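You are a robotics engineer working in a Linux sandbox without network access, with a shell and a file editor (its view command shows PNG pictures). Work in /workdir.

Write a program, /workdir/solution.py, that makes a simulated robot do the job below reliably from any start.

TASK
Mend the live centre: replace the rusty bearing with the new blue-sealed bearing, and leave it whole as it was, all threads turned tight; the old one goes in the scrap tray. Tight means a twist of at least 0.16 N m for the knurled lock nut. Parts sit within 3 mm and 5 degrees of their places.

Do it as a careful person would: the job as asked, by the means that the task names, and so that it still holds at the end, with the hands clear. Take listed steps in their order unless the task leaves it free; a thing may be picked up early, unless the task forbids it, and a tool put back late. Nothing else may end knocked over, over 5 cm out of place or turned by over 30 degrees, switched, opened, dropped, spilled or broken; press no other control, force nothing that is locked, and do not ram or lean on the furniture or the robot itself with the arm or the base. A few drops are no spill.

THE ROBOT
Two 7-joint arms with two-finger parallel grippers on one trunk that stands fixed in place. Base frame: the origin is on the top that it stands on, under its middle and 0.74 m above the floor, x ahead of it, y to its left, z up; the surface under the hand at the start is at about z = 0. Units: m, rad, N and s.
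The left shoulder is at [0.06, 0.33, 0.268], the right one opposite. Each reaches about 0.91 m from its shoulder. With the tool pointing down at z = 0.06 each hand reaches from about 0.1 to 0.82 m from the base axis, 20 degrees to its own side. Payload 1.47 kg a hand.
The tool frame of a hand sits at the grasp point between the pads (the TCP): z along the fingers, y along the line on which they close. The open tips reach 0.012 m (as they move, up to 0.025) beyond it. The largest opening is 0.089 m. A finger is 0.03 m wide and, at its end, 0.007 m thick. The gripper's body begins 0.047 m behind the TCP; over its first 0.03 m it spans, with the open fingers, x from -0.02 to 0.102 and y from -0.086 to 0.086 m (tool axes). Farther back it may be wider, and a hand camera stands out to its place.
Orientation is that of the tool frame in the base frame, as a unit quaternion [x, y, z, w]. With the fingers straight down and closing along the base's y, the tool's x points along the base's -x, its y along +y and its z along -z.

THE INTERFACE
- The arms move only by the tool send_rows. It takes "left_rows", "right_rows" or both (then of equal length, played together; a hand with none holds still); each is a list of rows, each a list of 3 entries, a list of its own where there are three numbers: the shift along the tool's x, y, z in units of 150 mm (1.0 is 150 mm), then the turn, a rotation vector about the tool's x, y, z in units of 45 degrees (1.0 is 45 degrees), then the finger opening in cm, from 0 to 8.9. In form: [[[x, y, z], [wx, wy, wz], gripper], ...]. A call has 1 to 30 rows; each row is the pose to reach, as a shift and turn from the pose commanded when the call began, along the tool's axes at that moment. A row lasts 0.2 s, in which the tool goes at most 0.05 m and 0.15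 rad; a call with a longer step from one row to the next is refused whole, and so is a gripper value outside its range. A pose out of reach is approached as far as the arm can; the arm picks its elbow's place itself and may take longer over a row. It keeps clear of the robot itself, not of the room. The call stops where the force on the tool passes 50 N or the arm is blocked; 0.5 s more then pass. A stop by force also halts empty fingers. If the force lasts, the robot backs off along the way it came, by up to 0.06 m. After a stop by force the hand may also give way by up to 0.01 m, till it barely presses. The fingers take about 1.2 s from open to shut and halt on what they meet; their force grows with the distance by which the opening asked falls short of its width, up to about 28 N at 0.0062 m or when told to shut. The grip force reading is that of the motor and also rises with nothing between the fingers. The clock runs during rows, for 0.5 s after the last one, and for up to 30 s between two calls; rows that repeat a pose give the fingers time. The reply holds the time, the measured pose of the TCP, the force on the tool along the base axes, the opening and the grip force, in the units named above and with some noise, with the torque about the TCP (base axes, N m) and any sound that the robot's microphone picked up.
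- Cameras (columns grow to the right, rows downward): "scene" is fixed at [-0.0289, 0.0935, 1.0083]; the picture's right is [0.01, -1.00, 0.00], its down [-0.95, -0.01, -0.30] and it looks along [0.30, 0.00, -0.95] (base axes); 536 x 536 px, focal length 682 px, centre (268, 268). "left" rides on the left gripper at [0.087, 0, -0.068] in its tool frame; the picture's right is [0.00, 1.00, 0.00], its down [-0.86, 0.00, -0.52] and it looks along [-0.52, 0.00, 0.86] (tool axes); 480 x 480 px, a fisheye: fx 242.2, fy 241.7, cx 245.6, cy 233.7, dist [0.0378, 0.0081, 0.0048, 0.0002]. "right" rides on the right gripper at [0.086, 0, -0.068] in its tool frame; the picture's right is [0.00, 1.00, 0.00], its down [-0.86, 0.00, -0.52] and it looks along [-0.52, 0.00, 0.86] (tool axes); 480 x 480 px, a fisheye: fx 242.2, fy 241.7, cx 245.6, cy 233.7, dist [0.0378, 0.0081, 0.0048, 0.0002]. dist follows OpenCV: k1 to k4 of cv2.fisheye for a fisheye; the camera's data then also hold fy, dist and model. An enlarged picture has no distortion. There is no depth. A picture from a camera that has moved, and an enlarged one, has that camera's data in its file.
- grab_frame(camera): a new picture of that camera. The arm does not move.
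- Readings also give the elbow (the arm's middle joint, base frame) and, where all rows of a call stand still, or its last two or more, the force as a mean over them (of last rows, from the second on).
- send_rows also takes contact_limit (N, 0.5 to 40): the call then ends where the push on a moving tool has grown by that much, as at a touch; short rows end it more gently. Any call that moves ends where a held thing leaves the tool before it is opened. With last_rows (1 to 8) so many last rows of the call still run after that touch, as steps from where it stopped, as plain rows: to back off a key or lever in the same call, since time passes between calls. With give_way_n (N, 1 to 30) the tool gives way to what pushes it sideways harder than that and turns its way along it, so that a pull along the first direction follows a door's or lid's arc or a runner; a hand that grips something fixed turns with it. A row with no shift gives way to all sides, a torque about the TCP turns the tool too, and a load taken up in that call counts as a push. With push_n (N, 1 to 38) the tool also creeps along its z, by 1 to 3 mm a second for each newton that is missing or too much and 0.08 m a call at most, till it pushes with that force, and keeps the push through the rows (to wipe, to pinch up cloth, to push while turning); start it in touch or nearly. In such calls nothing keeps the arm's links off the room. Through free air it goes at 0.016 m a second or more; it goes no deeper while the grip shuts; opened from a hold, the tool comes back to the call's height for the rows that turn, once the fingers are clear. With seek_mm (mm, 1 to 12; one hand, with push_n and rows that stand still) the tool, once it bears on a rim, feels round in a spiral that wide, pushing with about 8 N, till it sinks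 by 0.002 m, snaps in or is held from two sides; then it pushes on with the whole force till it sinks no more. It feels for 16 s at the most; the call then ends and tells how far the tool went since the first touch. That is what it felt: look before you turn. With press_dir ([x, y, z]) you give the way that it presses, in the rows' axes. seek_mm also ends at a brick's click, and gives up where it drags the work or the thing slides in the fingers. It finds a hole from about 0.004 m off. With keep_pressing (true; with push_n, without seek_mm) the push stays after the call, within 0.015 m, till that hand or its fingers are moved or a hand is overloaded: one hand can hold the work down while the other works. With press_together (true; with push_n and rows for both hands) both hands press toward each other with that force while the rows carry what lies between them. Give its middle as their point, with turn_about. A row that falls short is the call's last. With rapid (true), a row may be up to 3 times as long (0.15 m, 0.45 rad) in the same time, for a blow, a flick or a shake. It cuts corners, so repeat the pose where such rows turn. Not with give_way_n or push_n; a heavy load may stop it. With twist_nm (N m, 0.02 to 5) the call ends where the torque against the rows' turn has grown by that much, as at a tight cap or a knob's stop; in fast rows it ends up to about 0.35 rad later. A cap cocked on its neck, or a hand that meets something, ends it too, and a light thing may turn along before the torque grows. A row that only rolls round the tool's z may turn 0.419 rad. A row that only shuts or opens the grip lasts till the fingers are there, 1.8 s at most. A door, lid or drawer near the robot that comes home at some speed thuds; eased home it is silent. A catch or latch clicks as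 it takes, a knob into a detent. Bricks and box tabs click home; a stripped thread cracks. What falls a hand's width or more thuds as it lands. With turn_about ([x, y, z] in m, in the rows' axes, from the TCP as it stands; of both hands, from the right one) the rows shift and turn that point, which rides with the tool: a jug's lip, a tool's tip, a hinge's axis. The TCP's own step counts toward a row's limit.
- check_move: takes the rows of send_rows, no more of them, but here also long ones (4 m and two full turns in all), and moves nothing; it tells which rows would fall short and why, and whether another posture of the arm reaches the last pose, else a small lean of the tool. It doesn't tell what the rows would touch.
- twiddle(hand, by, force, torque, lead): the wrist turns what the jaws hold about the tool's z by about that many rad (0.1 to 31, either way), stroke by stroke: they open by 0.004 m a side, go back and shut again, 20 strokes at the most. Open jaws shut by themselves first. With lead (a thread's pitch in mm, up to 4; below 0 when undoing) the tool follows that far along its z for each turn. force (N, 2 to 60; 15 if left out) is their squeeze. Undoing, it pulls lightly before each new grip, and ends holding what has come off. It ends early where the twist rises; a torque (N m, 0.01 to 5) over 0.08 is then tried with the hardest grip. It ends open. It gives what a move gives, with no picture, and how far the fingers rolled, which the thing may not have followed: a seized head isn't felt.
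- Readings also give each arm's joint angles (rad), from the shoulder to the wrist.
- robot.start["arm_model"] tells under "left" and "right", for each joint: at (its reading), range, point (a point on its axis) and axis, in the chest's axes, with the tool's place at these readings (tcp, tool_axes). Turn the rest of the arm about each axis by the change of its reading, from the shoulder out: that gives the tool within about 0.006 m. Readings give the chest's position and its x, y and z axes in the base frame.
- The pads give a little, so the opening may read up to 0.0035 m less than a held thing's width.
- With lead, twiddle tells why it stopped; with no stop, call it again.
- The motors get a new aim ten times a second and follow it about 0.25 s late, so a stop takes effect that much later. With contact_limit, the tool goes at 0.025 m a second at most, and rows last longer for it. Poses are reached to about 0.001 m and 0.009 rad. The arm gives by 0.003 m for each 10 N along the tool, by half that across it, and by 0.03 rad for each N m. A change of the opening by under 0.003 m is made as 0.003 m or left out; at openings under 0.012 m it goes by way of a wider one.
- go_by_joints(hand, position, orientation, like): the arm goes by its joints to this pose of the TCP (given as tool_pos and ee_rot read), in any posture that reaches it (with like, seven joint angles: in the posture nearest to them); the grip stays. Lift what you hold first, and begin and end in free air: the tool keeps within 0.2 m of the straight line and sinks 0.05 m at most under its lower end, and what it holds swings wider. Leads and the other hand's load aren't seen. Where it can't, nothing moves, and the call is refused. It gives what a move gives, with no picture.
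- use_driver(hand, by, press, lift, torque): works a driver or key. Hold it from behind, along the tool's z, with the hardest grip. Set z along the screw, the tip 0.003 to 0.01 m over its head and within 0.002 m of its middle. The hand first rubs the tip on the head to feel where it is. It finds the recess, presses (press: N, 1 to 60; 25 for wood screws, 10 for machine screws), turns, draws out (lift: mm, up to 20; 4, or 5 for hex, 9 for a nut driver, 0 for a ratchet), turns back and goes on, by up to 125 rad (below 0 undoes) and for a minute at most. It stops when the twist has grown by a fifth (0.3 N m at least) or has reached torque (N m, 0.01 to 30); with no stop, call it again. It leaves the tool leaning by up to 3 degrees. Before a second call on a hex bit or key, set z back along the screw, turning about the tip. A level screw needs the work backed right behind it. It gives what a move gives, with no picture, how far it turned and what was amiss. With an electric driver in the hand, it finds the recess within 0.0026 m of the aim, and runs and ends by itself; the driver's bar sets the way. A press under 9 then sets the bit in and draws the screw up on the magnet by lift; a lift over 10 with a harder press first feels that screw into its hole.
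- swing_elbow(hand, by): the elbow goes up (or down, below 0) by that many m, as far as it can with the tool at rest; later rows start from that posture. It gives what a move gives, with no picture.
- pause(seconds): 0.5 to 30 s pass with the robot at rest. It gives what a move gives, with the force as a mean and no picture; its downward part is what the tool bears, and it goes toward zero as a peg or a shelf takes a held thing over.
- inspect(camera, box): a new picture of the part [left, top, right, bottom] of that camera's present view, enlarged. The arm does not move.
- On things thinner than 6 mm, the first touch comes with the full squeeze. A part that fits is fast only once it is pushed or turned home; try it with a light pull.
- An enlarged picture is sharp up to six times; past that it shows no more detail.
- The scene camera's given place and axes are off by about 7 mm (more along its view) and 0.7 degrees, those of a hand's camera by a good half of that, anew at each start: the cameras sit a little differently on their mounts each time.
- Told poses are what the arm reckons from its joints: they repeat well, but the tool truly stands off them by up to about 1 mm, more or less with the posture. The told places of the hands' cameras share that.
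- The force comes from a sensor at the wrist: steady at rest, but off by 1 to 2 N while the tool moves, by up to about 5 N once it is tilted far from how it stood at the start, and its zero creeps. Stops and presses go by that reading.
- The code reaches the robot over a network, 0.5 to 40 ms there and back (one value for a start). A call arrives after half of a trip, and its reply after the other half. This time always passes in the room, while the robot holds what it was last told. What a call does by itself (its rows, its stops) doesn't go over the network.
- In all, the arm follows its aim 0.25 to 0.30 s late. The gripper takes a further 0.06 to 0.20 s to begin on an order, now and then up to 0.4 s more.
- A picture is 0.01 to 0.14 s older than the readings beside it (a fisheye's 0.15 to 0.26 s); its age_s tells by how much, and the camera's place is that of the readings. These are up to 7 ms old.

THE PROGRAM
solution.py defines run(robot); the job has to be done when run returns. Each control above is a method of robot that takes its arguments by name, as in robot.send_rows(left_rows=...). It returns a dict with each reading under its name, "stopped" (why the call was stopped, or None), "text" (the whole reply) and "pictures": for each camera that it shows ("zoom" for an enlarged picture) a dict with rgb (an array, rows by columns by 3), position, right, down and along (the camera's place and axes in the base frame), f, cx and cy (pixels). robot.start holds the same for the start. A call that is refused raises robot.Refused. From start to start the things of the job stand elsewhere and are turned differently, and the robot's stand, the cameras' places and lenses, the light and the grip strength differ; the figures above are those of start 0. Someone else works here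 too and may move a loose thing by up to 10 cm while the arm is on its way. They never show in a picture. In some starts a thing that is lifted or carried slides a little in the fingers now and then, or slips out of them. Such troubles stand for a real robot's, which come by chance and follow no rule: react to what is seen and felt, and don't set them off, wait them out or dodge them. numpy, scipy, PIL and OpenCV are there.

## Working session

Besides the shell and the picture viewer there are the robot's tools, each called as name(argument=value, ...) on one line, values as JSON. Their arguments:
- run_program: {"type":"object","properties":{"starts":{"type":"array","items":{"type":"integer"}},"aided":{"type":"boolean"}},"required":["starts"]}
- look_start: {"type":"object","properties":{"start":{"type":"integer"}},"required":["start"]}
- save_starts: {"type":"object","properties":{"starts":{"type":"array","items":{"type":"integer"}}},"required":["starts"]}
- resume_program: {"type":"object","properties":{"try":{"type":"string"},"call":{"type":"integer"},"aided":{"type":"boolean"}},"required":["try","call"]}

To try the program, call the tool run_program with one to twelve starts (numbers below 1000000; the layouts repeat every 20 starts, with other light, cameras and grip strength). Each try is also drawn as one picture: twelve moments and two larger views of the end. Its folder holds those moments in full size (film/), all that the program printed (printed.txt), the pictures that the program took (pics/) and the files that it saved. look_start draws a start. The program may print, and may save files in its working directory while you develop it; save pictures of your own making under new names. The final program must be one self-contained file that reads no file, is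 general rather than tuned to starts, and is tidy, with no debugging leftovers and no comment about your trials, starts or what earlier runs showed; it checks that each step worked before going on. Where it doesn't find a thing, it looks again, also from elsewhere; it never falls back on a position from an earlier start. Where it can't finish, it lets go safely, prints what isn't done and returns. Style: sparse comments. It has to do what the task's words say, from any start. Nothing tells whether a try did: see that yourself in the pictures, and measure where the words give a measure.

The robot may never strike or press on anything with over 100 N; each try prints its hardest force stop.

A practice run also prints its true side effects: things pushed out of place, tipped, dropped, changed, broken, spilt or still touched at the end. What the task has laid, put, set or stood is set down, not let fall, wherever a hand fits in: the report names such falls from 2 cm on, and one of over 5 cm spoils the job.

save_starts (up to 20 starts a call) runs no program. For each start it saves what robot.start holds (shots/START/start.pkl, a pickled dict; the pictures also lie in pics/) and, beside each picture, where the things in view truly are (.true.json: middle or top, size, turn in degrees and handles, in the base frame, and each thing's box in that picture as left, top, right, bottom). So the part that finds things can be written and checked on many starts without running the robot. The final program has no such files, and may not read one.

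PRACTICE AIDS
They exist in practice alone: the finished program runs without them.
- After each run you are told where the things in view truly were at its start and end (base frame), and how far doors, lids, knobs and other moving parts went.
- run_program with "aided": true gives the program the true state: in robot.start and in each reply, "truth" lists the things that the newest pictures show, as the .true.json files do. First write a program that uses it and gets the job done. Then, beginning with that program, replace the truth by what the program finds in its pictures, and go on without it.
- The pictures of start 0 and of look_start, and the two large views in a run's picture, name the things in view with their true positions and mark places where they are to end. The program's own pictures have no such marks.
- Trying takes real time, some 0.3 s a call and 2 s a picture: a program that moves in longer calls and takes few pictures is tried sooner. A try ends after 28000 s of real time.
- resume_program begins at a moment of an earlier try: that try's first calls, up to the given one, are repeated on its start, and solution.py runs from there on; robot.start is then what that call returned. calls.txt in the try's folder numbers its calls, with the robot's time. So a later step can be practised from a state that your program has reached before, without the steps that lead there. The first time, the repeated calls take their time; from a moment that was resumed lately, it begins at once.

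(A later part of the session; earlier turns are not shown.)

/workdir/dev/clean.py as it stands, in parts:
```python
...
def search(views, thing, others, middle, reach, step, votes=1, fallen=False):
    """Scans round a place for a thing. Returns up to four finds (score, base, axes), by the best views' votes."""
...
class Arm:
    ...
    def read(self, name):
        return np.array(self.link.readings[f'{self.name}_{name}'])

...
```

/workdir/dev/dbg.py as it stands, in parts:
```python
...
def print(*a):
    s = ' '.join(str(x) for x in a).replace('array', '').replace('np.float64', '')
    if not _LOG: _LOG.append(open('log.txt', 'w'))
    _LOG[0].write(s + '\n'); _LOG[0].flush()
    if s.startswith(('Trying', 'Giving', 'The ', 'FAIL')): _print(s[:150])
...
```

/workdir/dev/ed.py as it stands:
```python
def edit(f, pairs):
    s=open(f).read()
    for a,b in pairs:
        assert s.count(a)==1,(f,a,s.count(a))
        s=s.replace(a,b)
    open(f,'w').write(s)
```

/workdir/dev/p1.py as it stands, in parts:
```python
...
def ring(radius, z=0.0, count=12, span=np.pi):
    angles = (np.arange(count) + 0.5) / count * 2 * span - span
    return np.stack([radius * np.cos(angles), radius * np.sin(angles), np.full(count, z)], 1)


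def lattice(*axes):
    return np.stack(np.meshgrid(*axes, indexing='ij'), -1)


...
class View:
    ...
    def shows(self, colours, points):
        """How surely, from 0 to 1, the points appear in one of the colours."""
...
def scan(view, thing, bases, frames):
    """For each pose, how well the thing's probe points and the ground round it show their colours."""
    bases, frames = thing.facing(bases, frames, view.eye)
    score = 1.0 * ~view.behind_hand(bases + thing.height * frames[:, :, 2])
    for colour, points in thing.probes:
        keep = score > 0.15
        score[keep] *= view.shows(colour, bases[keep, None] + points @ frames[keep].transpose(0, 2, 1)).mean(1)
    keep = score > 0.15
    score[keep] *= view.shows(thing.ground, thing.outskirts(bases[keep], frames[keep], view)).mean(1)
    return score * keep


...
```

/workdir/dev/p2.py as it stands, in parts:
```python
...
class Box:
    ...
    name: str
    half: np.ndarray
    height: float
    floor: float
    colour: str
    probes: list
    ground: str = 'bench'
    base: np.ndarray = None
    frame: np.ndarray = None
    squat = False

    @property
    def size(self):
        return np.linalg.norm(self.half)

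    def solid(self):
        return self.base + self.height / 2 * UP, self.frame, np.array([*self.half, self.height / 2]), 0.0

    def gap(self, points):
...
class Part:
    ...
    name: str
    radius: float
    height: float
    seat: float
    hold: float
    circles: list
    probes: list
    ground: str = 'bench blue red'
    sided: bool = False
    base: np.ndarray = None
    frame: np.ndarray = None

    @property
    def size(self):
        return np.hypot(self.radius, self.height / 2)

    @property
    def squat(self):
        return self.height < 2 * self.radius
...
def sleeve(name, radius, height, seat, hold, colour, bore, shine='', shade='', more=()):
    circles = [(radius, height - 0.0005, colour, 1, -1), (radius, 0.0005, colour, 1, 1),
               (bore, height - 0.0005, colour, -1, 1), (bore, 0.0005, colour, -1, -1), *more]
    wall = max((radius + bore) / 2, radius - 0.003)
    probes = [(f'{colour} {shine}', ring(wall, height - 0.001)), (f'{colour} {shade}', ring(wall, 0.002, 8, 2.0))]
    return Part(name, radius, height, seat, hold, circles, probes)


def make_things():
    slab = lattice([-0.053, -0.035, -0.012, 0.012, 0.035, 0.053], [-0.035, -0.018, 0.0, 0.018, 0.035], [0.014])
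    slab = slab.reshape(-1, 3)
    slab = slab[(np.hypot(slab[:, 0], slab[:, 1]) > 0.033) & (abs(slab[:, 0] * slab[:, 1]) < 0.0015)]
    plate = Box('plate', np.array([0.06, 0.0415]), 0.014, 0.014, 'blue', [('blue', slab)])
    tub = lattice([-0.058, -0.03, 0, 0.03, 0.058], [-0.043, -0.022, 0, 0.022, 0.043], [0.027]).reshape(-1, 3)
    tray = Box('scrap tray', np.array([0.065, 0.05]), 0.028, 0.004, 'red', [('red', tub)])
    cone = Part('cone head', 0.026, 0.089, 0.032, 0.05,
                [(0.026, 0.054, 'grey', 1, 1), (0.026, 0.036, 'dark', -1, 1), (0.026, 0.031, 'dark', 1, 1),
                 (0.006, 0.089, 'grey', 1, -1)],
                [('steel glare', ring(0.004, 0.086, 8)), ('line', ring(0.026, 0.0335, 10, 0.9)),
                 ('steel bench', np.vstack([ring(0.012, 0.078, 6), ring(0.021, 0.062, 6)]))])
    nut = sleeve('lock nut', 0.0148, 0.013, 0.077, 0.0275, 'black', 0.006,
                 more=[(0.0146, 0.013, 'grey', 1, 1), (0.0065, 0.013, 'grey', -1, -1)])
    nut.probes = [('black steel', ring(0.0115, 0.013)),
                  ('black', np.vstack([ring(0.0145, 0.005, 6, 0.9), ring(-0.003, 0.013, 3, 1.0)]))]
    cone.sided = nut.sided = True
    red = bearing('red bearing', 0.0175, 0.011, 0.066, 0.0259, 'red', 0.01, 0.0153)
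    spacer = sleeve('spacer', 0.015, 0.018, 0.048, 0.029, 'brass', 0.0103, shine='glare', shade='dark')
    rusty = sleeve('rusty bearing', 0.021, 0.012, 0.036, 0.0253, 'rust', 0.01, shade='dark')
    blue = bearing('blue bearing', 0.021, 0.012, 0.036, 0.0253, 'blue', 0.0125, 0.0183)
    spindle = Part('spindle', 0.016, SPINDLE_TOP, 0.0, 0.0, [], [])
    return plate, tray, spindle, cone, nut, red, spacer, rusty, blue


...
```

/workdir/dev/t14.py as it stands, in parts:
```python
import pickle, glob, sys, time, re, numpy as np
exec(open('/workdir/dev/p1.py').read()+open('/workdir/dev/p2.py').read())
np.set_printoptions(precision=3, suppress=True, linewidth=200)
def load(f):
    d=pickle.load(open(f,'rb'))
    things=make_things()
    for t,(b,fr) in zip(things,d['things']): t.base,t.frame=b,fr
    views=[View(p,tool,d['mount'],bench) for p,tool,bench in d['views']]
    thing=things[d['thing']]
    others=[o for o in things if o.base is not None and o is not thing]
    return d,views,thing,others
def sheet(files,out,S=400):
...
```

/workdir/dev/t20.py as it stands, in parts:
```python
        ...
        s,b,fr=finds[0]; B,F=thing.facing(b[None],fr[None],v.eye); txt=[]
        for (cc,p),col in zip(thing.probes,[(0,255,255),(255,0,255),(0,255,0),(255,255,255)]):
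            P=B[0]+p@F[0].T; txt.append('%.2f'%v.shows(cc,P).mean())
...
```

View /workdir/dev/o.png

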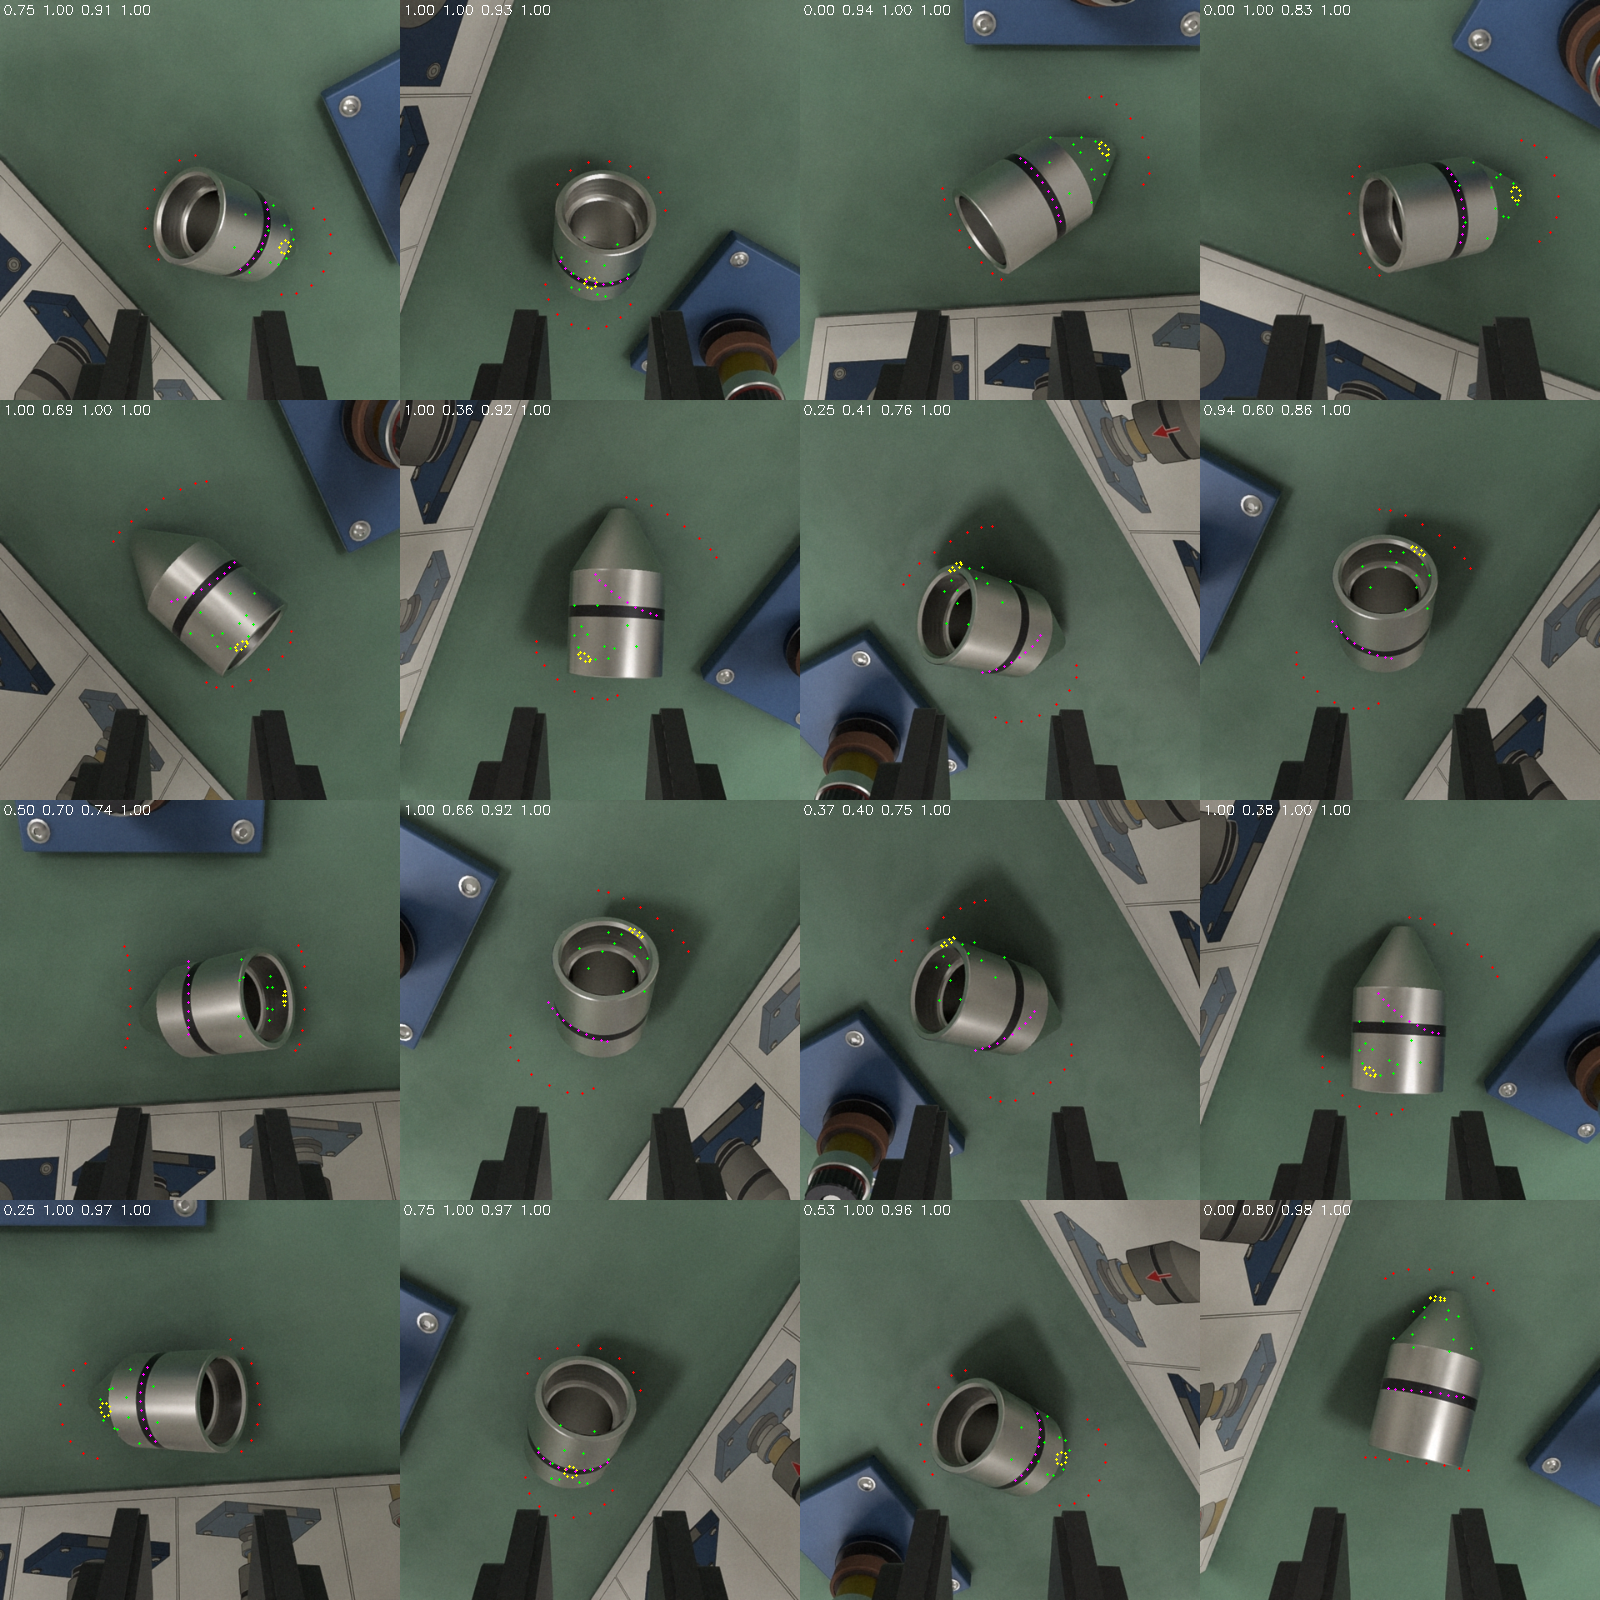

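```bash
cd /workdir && cat > dev/t25.py <<'EOF'
import sys; sys.argv.append('x')
exec(open('/workdir/dev/t14.py').read().split("if __name__")[0])
for f in sorted(glob.glob('/workdir/runs/%s/search_*.pkl'%sys.argv[1]),key=lambda f:(f.split('search_')[0],int(f.split('_')[-1][:-4]))):
    d=pickle.load(open(f,'rb'))
    if d['thing']!=3 or d['args'][1]>0.1: continue
    d,views,thing,others=load(f)
    t=d.get('truth')
    al=search(views,thing,others,*d['args'])[:2]
    fmt=lambda L:[('%.2f'%s,(b+thing.height/2*fr[:,2]).round(3).tolist(),fr[:,2].round(2).tolist()) for s,b,fr in L]
    print(f[14:-4],len(views),fmt(al),'T',t and (t['centre'],t['tilt']))
EOF
python3 dev/t25.py '0*' > /tmp/cone0.txt; cut -c1-200 /tmp/cone0.txt
```

```text
017_start8/search_787 3 [('0.64', [0.299, 0.093, 0.027], [-0.33, -0.8, -0.5]), ('0.25', [0.266, 0.105, 0.026], [0.71, -0.71, 0.0])] T ([0.283, 0.086, 0.044], 0)
017_start8/search_800 3 [('0.53', [0.309, 0.109, 0.026], [-0.71, -0.71, 0.0])] T ([0.283, 0.086, 0.044], 0)
017_start8/search_823 7 [] T ([0.283, 0.086, 0.044], 0)
017_start8/search_836 3 [] T ([0.283, 0.086, 0.044], 0)
017_start8/search_847 3 [] T ([0.283, 0.086, 0.044], 0)
017_start8/search_861 4 [] T ([0.283, 0.086, 0.044], 0)
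017_start8/search_895 8 [] T ([0.283, 0.086, 0.044], 0)
017_start8/search_921 8 [] T ([0.283, 0.086, 0.044], 0)
017_start8/search_947 8 [] T ([0.283, 0.086, 0.044], 0)
017_start8/search_966 3 [] T ([0.283, 0.086, 0.044], 0)
017_start8/search_986 5 [] T ([0.283, 0.086, 0.044], 0)
017_start8/search_995 3 [] T ([0.283, 0.086, 0.044], 0)
017_start8/search_1011 4 [('0.50', [0.289, 0.084, 0.026], [-0.71, -0.71, 0.0])] T ([0.283, 0.086, 0.044], 0)
017_start8/search_1023 4 [('0.38', [0.297, 0.093, 0.027], [-0.61, -0.61, -0.5])] T ([0.283, 0.086, 0.044], 0)
017_start8/search_1048 7 [] T ([0.283, 0.086, 0.044], 0)
017_start8/search_1066 4 [('0.47', [0.299, 0.094, 0.027], [-0.33, -0.8, -0.5])] T ([0.283, 0.086, 0.044], 0)
017_start8/search_1078 4 [('0.38', [0.308, 0.11, 0.026], [-0.71, -0.71, 0.0])] T ([0.283, 0.086, 0.044], 0)
017_start8/search_1087 3 [] T ([0.283, 0.086, 0.044], 0)
017_start8/search_1103 4 [('0.69', [0.286, 0.087, 0.026], [-0.71, -0.71, 0.0]), ('0.52', [0.308, 0.11, 0.026], [-0.71, -0.71, 0.0])] T ([0.283, 0.086, 0.044], 0)
018_start28/search_341 5 [] T None
018_start28/search_359 2 [] T None
018_start28/search_391 6 [] T None
018_start28/search_417 8 [] T None
018_start28/search_445 7 [] T None
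018_start28/search_463 4 [] T None
018_start28/search_504 9 [('0.24', [0.368, -0.232, 0.027], [0.61, -0.61, -0.5])] T None
018_start28/search_524 6 [] T None
018_start28/search_561 9 [] T None
018_start34/search_481 9 [] T None
018_start34/search_505 8 [] T None
018_start34/search_534 9 [] T None
018_start34/search_565 5 [] T None
018_start34/search_592 9 [] T None
018_start34/search_627 9 [] T None
018_start34/search_651 8 [('0.21', [0.384, -0.075, 0.026], [0.38, 0.92, 0.0])] T None
018_start34/search_680 9 [] T None
018_start34/search_719 9 [('0.28', [0.266, -0.153, 0.044], [0.0, 0.0, 1.0])] T None
018_start34/search_739 6 [] T None
018_start34/search_753 4 [] T None
018_start34/search_767 4 [] T None
018_start34/search_810 9 [('0.42', [0.268, -0.154, 0.044], [0.0, 0.0, 1.0])] T None
018_start34/search_824 3 [] T None
018_start34/search_842 5 [] T None
018_start34/search_863 6 [] T None
020_start47/search_373 5 [] T None
020_start47/search_393 4 [] T None
020_start47/search_405 4 [] T None
020_start47/search_417 4 [] T None
020_start47/search_442 5 [] T None
020_start47/search_469 6 [] T None
020_start47/search_491 7 [('0.32', [0.374, 0.487, 0.026], [0.92, -0.38, 0.0])] T None
020_start47/search_517 8 [] T None
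020_start47/search_532 4 [] T None
020_start47/search_558 4 [] T None
020_start47/search_570 4 [] T None
023_start61/search_59 2 [('0.60', [0.033, 0.231, 0.027], [0.61, 0.61, -0.5]), ('0.31', [0.003, 0.229, 0.026], [1.0, 0.0, 0.0])] T ([0.034, 0.229, 0.027], 120)
023_start61/search_108 8 [('0.21', [0.398, 0.011, 0.026], [1.0, 0.0, 0.0])] T ([0.034, 0.229, 0.027], 120)
023_start61/search_114 2 [('0.62', [0.032, 0.232, 0.027], [0.61, 0.61, -0.5]), ('0.32', [0.001, 0.223, 0.026], [0.71, -0.71, 0.0])] T ([0.034, 0.229, 0.027], 120)
023_start61/search_147 6 [('0.35', [0.449, 0.032, 0.026], [1.0, 0.0, 0.0]), ('0.28', [0.434, 0.071, 0.027], [0.87, 0.0, -0.5])] T ([0.034, 0.229, 0.027], 120)
023_start61/search_169 6 [('0.26', [0.434, 0.072, 0.027], [0.87, 0.0, -0.5]), ('0.23', [0.425, 0.111, 0.026], [0.92, 0.38, 0.0])] T ([0.034, 0.229, 0.027], 120)
023_start61/search_196 8 [('0.24', [0.463, -0.079, 0.026], [0.0, 1.0, 0.0]), ('0.22', [0.439, -0.051, 0.026], [1.0, 0.0, 0.0])] T ([0.034, 0.229, 0.027], 120)
023_start61/search_221 5 [] T ([0.034, 0.229, 0.027], 120)
023_start61/search_235 4 [] T ([0.034, 0.229, 0.027], 120)
023_start61/search_244 2 [('0.61', [0.033, 0.231, 0.027], [0.61, 0.61, -0.5]), ('0.30', [0.003, 0.228, 0.026], [1.0, 0.0, 0.0])] T ([0.034, 0.229, 0.027], 120)
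023_start61/search_273 7 [('0.23', [0.482, -0.339, 0.027], [0.87, 0.0, -0.5]), ('0.21', [0.468, -0.354, 0.027], [0.8, 0.33, -0.5])] T ([0.034, 0.229, 0.027], 120)
023_start61/search_290 5 [] T ([0.034, 0.229, 0.027], 120)
023_start61/search_306 5 [] T ([0.034, 0.229, 0.027], 120)
023_start64/search_70 5 [('0.90', [0.168, 0.123, 0.044], [0.0, 0.0, 1.0])] T ([0.168, 0.122, 0.044], 0)
023_start67/search_76 6 [('0.95', [0.158, 0.64, 0.044], [0.0, 0.0, 1.0])] T ([0.157, 0.64, 0.044], 0)
023_start68/search_85 5 [('0.97', [0.284, 0.087, 0.044], [0.0, 0.0, 1.0])] T ([0.284, 0.088, 0.044], 0)
023_start74/search_57 5 [('0.93', [0.237, -0.143, 0.026], [0.71, -0.71, 0.0]), ('0.62', [0.214, -0.12, 0.026], [0.71, -0.71, 0.0])] T ([0.239, -0.144, 0.026], 90)
026_start105/search_81 9 [('0.77', [0.323, -0.006, 0.027], [-0.33, 0.8, -0.5]), ('0.39', [0.347, -0.024, 0.026], [-0.71, 0.71, 0.0])] T None
026_start105/search_131 5 [('0.42', [0.327, 0.045, 0.026], [0.0, 1.0, 0.0]), ('0.25', [0.313, 0.073, 0.027], [0.33, -0.8, -0.5])] T None
026_start105/search_145 4 [('0.37', [0.337, 0.045, 0.027], [0.61, -0.61, -0.5]), ('0.20', [0.309, 0.059, 0.026], [0.71, -0.71, 0.0])] T None
026_start105/search_171 8 [('0.32', [0.455, -0.021, 0.026], [1.0, 0.0, 0.0]), ('0.21', [0.445, -0.056, 0.027], [-0.33, 0.8, -0.5])] T None
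026_start105/search_193 6 [('0.39', [0.456, -0.013, 0.026], [1.0, 0.0, 0.0]), ('0.27', [0.44, 0.02, 0.027], [0.87, 0.0, -0.5])] T None
026_start105/search_229 5 [('0.47', [0.326, 0.046, 0.026], [0.0, 1.0, 0.0]), ('0.25', [0.316, 0.074, 0.027], [0.33, -0.8, -0.5])] T None
026_start105/search_273 4 [('0.37', [0.342, 0.045, 0.027], [0.33, -0.8, -0.5]), ('0.22', [0.318, 0.066, 0.026], [0.38, -0.92, 0.0])] T None
026_start105/search_290 5 [('0.41', [0.335, 0.05, 0.026], [0.0, 1.0, 0.0]), ('0.21', [0.341, 0.08, 0.026], [-0.0, -1.0, 0.0])] T None
026_start105/search_307 5 [('0.43', [0.341, 0.045, 0.027], [0.33, -0.8, -0.5]), ('0.25', [0.332, 0.077, 0.027], [0.33, -0.8, -0.5])] T None
026_start105/search_324 5 [('0.26', [0.353, 0.044, 0.027], [-0.33, 0.8, -0.5])] T None
026_start105/search_347 7 [('0.38', [0.456, -0.014, 0.026], [1.0, 0.0, 0.0]), ('0.25', [0.44, 0.02, 0.027], [0.87, 0.0, -0.5])] T None
026_start105/search_379 4 [('0.40', [0.335, 0.049, 0.026], [0.0, 1.0, 0.0]), ('0.21', [0.347, 0.082, 0.026], [-0.0, -1.0, 0.0])] T None
026_start105/search_399 6 [('0.24', [0.447, -0.103, 0.026], [1.0, 0.0, 0.0]), ('0.22', [0.469, -0.123, 0.027], [0.61, -0.61, -0.5])] T None
026_start105/search_420 6 [('0.34', [0.457, -0.015, 0.026], [1.0, 0.0, 0.0]), ('0.29', [0.443, 0.019, 0.026], [1.0, 0.0, 0.0])] T None
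026_start105/search_437 5 [('0.39', [0.336, 0.05, 0.026], [0.0, 1.0, 0.0])] T None
026_start105/search_462 5 [('0.36', [0.336, 0.038, 0.027], [0.0, 0.87, -0.5])] T None
026_start105/search_479 5 [('0.39', [0.334, 0.05, 0.026], [0.0, 1.0, 0.0]), ('0.22', [0.344, 0.081, 0.026], [-0.0, -1.0, 0.0])] T None
026_start105/search_494 5 [] T None
026_start105/search_506 4 [] T None
026_start105/search_541 5 [('0.39', [0.336, 0.05, 0.026], [0.0, 1.0, 0.0]), ('0.21', [0.334, 0.08, 0.026], [0.38, -0.92, 0.0])] T None
026_start105/search_561 6 [('0.24', [0.43, -0.494, 0.027], [0.87, 0.0, -0.5])] T None
026_start105/search_578 5 [('0.39', [0.342, 0.046, 0.027], [0.33, -0.8, -0.5]), ('0.27', [0.33, 0.076, 0.027], [0.33, -0.8, -0.5])] T None
026_start105/search_592 4 [] T None
026_start105/search_606 4 [] T None
026_start105/search_626 6 [('0.22', [0.446, -0.106, 0.026], [1.0, 0.0, 0.0]), ('0.21', [0.451, -0.052, 0.026], [1.0, 0.0, 0.0])] T None
026_start105/search_640 4 [] T None
026_start105/search_661 4 [('0.21', [0.457, -0.112, 0.027], [-0.33, -0.8, -0.5])] T None
026_start105/search_675 4 [] T None
026_start105/search_692 5 [('0.40', [0.335, 0.05, 0.026], [0.0, 1.0, 0.0])] T None
026_start105/search_706 4 [] T None
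026_start105/search_721 5 [] T None
026_start105/search_735 4 [] T None
026_start105/search_762 5 [('0.30', [0.344, 0.04, 0.027], [-0.33, 0.8, -0.5])] T None
026_start105/search_776 4 [('0.37', [0.335, 0.049, 0.026], [0.0, 1.0, 0.0])] T None
026_start105/search_794 4 [] T None
026_start105/search_817 7 [('0.22', [0.433, 0.123, 0.026], [0.92, 0.38, 0.0])] T None
026_start105/search_834 5 [('0.45', [0.341, 0.045, 0.027], [0.33, -0.8, -0.5]), ('0.25', [0.331, 0.077, 0.027], [0.33, -0.8, -0.5])] T None
026_start105/search_846 4 [] T None
026_start105/search_855 3 [] T None
026_start105/search_876 6 [] T None
026_start105/search_895 6 [] T None
026_start105/search_902 2 [('0.21', [0.014, 0.268, 0.026], [0.38, 0.92, 0.0])] T None
026_start109/search_76 6 [('0.99', [0.178, 0.761, 0.044], [0.0, 0.0, 1.0])] T None
```

```bash
cd /workdir && for k in 1 2 3 4; do cp dev/p$k.py dev/p${k}_v3.py; done && cat > /tmp/e.py <<'EOF'
exec(open('dev/ed.py').read())
edit('dev/p1.py',[("""    for colour, points in thing.probes:
        keep = score > 0.15
        score[keep] *= view.shows(colour, bases[keep, None] + points @ frames[keep].transpose(0, 2, 1)).mean(1)
""","""    toppled = frames[:, 2, 2] < -0.25
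    for probes, poses in ((thing.probes, ~toppled), (thing.toppled or thing.probes, toppled)):
        for colour, points in probes:
            keep = poses & (score > 0.15)
            score[keep] *= view.shows(colour, bases[keep, None] + points @ frames[keep].transpose(0, 2, 1)).mean(1)
""")])
edit('dev/p2.py',[("""    frame: np.ndarray = None
    squat = False
""","""    frame: np.ndarray = None
    squat = toppled = False
"""),
("""    sided: bool = False
""","""    sided: bool = False
    toppled: list = None
"""),
("""    nut = sleeve(""","""    # Tip down, the taper mirrors the bench and the barrel shines instead.
    cone.toppled = [('steel glare', np.vstack([ring(0.026, z, 3, 0.9) for z in (0.003, 0.02, 0.042, 0.051)])),
                    cone.probes[1], (cone.ground, lattice([0], [-0.03, 0.03], [0.005, 0.025, 0.05]).reshape(-1, 3))]
    nut = sleeve("""),
])
EOF
python3 /tmp/e.py; python3 dev/t25.py '0*' > /tmp/cone1.txt; grep -v '\[\] T' /tmp/cone1.txt | cut -c1-200
```

```text
017_start8/search_787 3 [('0.62', [0.292, 0.087, 0.027], [0.8, 0.33, -0.5]), ('0.25', [0.266, 0.105, 0.026], [0.71, -0.71, 0.0])] T ([0.283, 0.086, 0.044], 0)
017_start8/search_800 3 [('0.53', [0.309, 0.109, 0.026], [-0.71, -0.71, 0.0])] T ([0.283, 0.086, 0.044], 0)
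017_start8/search_1011 4 [('0.50', [0.289, 0.084, 0.026], [-0.71, -0.71, 0.0])] T ([0.283, 0.086, 0.044], 0)
017_start8/search_1023 4 [('0.39', [0.295, 0.094, 0.027], [-0.61, -0.61, -0.5])] T ([0.283, 0.086, 0.044], 0)
017_start8/search_1066 4 [('0.48', [0.291, 0.088, 0.027], [0.8, 0.33, -0.5])] T ([0.283, 0.086, 0.044], 0)
017_start8/search_1078 4 [('0.38', [0.308, 0.11, 0.026], [-0.71, -0.71, 0.0])] T ([0.283, 0.086, 0.044], 0)
017_start8/search_1103 4 [('0.69', [0.286, 0.087, 0.026], [-0.71, -0.71, 0.0]), ('0.52', [0.308, 0.11, 0.026], [-0.71, -0.71, 0.0])] T ([0.283, 0.086, 0.044], 0)
018_start34/search_651 8 [('0.21', [0.384, -0.075, 0.026], [0.38, 0.92, 0.0])] T None
018_start34/search_719 9 [('0.28', [0.266, -0.153, 0.044], [0.0, 0.0, 1.0])] T None
018_start34/search_810 9 [('0.42', [0.268, -0.154, 0.044], [0.0, 0.0, 1.0])] T None
020_start47/search_491 7 [('0.32', [0.374, 0.487, 0.026], [0.92, -0.38, 0.0])] T None
023_start61/search_59 2 [('0.58', [0.033, 0.231, 0.027], [0.61, 0.61, -0.5]), ('0.31', [0.003, 0.229, 0.026], [1.0, 0.0, 0.0])] T ([0.034, 0.229, 0.027], 120)
023_start61/search_108 8 [('0.21', [0.398, 0.011, 0.026], [1.0, 0.0, 0.0])] T ([0.034, 0.229, 0.027], 120)
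023_start61/search_114 2 [('0.56', [0.033, 0.231, 0.027], [0.61, 0.61, -0.5]), ('0.33', [0.002, 0.224, 0.026], [0.71, -0.71, 0.0])] T ([0.034, 0.229, 0.027], 120)
023_start61/search_147 6 [('0.35', [0.449, 0.032, 0.026], [1.0, 0.0, 0.0]), ('0.24', [0.439, 0.076, 0.026], [1.0, 0.0, 0.0])] T ([0.034, 0.229, 0.027], 120)
023_start61/search_169 6 [('0.25', [0.438, 0.081, 0.026], [1.0, 0.0, 0.0]), ('0.23', [0.447, 0.051, 0.026], [1.0, 0.0, 0.0])] T ([0.034, 0.229, 0.027], 120)
023_start61/search_196 8 [('0.24', [0.463, -0.079, 0.026], [0.0, 1.0, 0.0]), ('0.22', [0.439, -0.051, 0.026], [1.0, 0.0, 0.0])] T ([0.034, 0.229, 0.027], 120)
023_start61/search_244 2 [('0.59', [0.034, 0.231, 0.027], [0.61, 0.61, -0.5]), ('0.30', [0.003, 0.228, 0.026], [1.0, 0.0, 0.0])] T ([0.034, 0.229, 0.027], 120)
023_start61/search_273 7 [('0.21', [0.479, -0.349, 0.026], [0.92, 0.38, 0.0])] T ([0.034, 0.229, 0.027], 120)
023_start64/search_70 5 [('0.90', [0.168, 0.123, 0.044], [0.0, 0.0, 1.0])] T ([0.168, 0.122, 0.044], 0)
023_start67/search_76 6 [('0.95', [0.158, 0.64, 0.044], [0.0, 0.0, 1.0])] T ([0.157, 0.64, 0.044], 0)
023_start68/search_85 5 [('0.97', [0.284, 0.087, 0.044], [0.0, 0.0, 1.0])] T ([0.284, 0.088, 0.044], 0)
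023_start74/search_57 5 [('0.93', [0.237, -0.143, 0.026], [0.71, -0.71, 0.0]), ('0.62', [0.214, -0.12, 0.026], [0.71, -0.71, 0.0])] T ([0.239, -0.144, 0.026], 90)
026_start105/search_81 9 [('0.96', [0.325, -0.006, 0.027], [-0.33, 0.8, -0.5]), ('0.39', [0.347, -0.024, 0.026], [-0.71, 0.71, 0.0])] T None
026_start105/search_131 5 [('0.84', [0.331, 0.041, 0.027], [0.33, -0.8, -0.5]), ('0.23', [0.333, 0.072, 0.026], [0.38, -0.92, 0.0])] T None
026_start105/search_145 4 [('0.81', [0.331, 0.041, 0.027], [0.33, -0.8, -0.5]), ('0.20', [0.315, 0.065, 0.026], [0.71, -0.71, 0.0])] T None
026_start105/search_171 8 [('0.32', [0.455, -0.021, 0.026], [1.0, 0.0, 0.0])] T None
026_start105/search_193 6 [('0.39', [0.456, -0.013, 0.026], [1.0, 0.0, 0.0]), ('0.25', [0.443, 0.038, 0.026], [1.0, 0.0, 0.0])] T None
026_start105/search_229 5 [('0.83', [0.331, 0.04, 0.027], [0.33, -0.8, -0.5]), ('0.21', [0.328, 0.073, 0.026], [0.38, -0.92, 0.0])] T None
026_start105/search_273 4 [('0.86', [0.342, 0.045, 0.027], [0.33, -0.8, -0.5]), ('0.22', [0.318, 0.066, 0.026], [0.38, -0.92, 0.0])] T None
026_start105/search_290 5 [('0.93', [0.342, 0.045, 0.027], [0.33, -0.8, -0.5]), ('0.21', [0.332, 0.079, 0.026], [0.38, -0.92, 0.0])] T None
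026_start105/search_307 5 [('0.85', [0.341, 0.045, 0.027], [0.33, -0.8, -0.5]), ('0.29', [0.328, 0.071, 0.026], [0.38, -0.92, 0.0])] T None
026_start105/search_324 5 [('0.21', [0.353, 0.05, 0.027], [0.61, -0.61, -0.5])] T None
026_start105/search_347 7 [('0.38', [0.456, -0.014, 0.026], [1.0, 0.0, 0.0]), ('0.23', [0.446, 0.029, 0.026], [1.0, 0.0, 0.0])] T None
026_start105/search_379 4 [('0.84', [0.341, 0.045, 0.027], [0.33, -0.8, -0.5]), ('0.21', [0.331, 0.076, 0.026], [0.38, -0.92, 0.0])] T None
026_start105/search_399 6 [('0.24', [0.447, -0.103, 0.026], [1.0, 0.0, 0.0])] T None
026_start105/search_420 6 [('0.34', [0.457, -0.015, 0.026], [1.0, 0.0, 0.0]), ('0.29', [0.443, 0.019, 0.026], [1.0, 0.0, 0.0])] T None
026_start105/search_437 5 [('0.90', [0.342, 0.045, 0.027], [0.33, -0.8, -0.5]), ('0.21', [0.321, 0.068, 0.026], [0.38, -0.92, 0.0])] T None
026_start105/search_462 5 [('0.89', [0.342, 0.045, 0.027], [0.33, -0.8, -0.5])] T None
026_start105/search_479 5 [('0.84', [0.342, 0.045, 0.027], [0.33, -0.8, -0.5]), ('0.22', [0.33, 0.071, 0.026], [0.38, -0.92, 0.0])] T None
026_start105/search_541 5 [('0.89', [0.342, 0.045, 0.027], [0.33, -0.8, -0.5]), ('0.21', [0.33, 0.078, 0.026], [0.38, -0.92, 0.0])] T None
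026_start105/search_561 6 [('0.22', [0.43, -0.5, 0.026], [0.92, 0.38, 0.0])] T None
026_start105/search_578 5 [('0.83', [0.342, 0.045, 0.027], [0.33, -0.8, -0.5]), ('0.30', [0.318, 0.062, 0.026], [0.71, -0.71, 0.0])] T None
026_start105/search_626 6 [('0.22', [0.446, -0.106, 0.026], [1.0, 0.0, 0.0]), ('0.21', [0.451, -0.052, 0.026], [1.0, 0.0, 0.0])] T None
026_start105/search_692 5 [('0.88', [0.341, 0.044, 0.027], [0.33, -0.8, -0.5]), ('0.22', [0.334, 0.071, 0.026], [0.38, -0.92, 0.0])] T None
026_start105/search_762 5 [('0.88', [0.343, 0.045, 0.027], [0.33, -0.8, -0.5])] T None
026_start105/search_776 4 [('0.37', [0.335, 0.049, 0.026], [0.0, 1.0, 0.0])] T None
026_start105/search_817 7 [('0.22', [0.433, 0.123, 0.026], [0.92, 0.38, 0.0])] T None
026_start105/search_834 5 [('0.85', [0.341, 0.045, 0.027], [0.33, -0.8, -0.5]), ('0.29', [0.328, 0.071, 0.026], [0.38, -0.92, 0.0])] T None
026_start105/search_902 2 [('0.21', [0.014, 0.268, 0.026], [0.38, 0.92, 0.0])] T None
026_start109/search_76 6 [('0.99', [0.178, 0.761, 0.044], [0.0, 0.0, 1.0])] T None
```

```bash
cd /workdir && sed -i 's/zip(thing.probes,\[/zip(thing.toppled if thing.toppled and fr[2,2]<-0.25 else thing.probes,[/' dev/t14.py dev/t20.py && python3 - <<'EOF'
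import sys
sys.argv=['x','x']
exec(open('/workdir/dev/t14.py').read().split("if __name__")[0])
sheet(['/workdir/runs/%s.pkl'%f for f in ('017_start8/search_787','023_start61/search_59','018_start34/search_810','026_start105/search_776')],'/workdir/dev/o.png',380)
EOF
```

```text
/workdir/runs/017_start8/search_787.pkl cone head [('0.62', array([0.292, 0.087, 0.027]), array([ 0.802,  0.332, -0.496])), ('0.25', array([0.266, 0.105, 0.026]), array([ 0.707, -0.707,  0.   ]))]
/workdir/runs/023_start61/search_59.pkl cone head [('0.58', array([0.033, 0.231, 0.027]), array([ 0.614,  0.614, -0.496])), ('0.31', array([0.003, 0.229, 0.026]), array([1., 0., 0.])), ('0.22', array([0.021, 0.199, 0.026]), array([0.707, 0.707, 0.   ]))]
/workdir/runs/018_start34/search_810.pkl cone head [('0.42', array([ 0.268, -0.154,  0.044]), array([0., 0., 1.]))]
/workdir/runs/026_start105/search_776.pkl cone head [('0.37', array([0.335, 0.049, 0.026]), array([0., 1., 0.]))]
```

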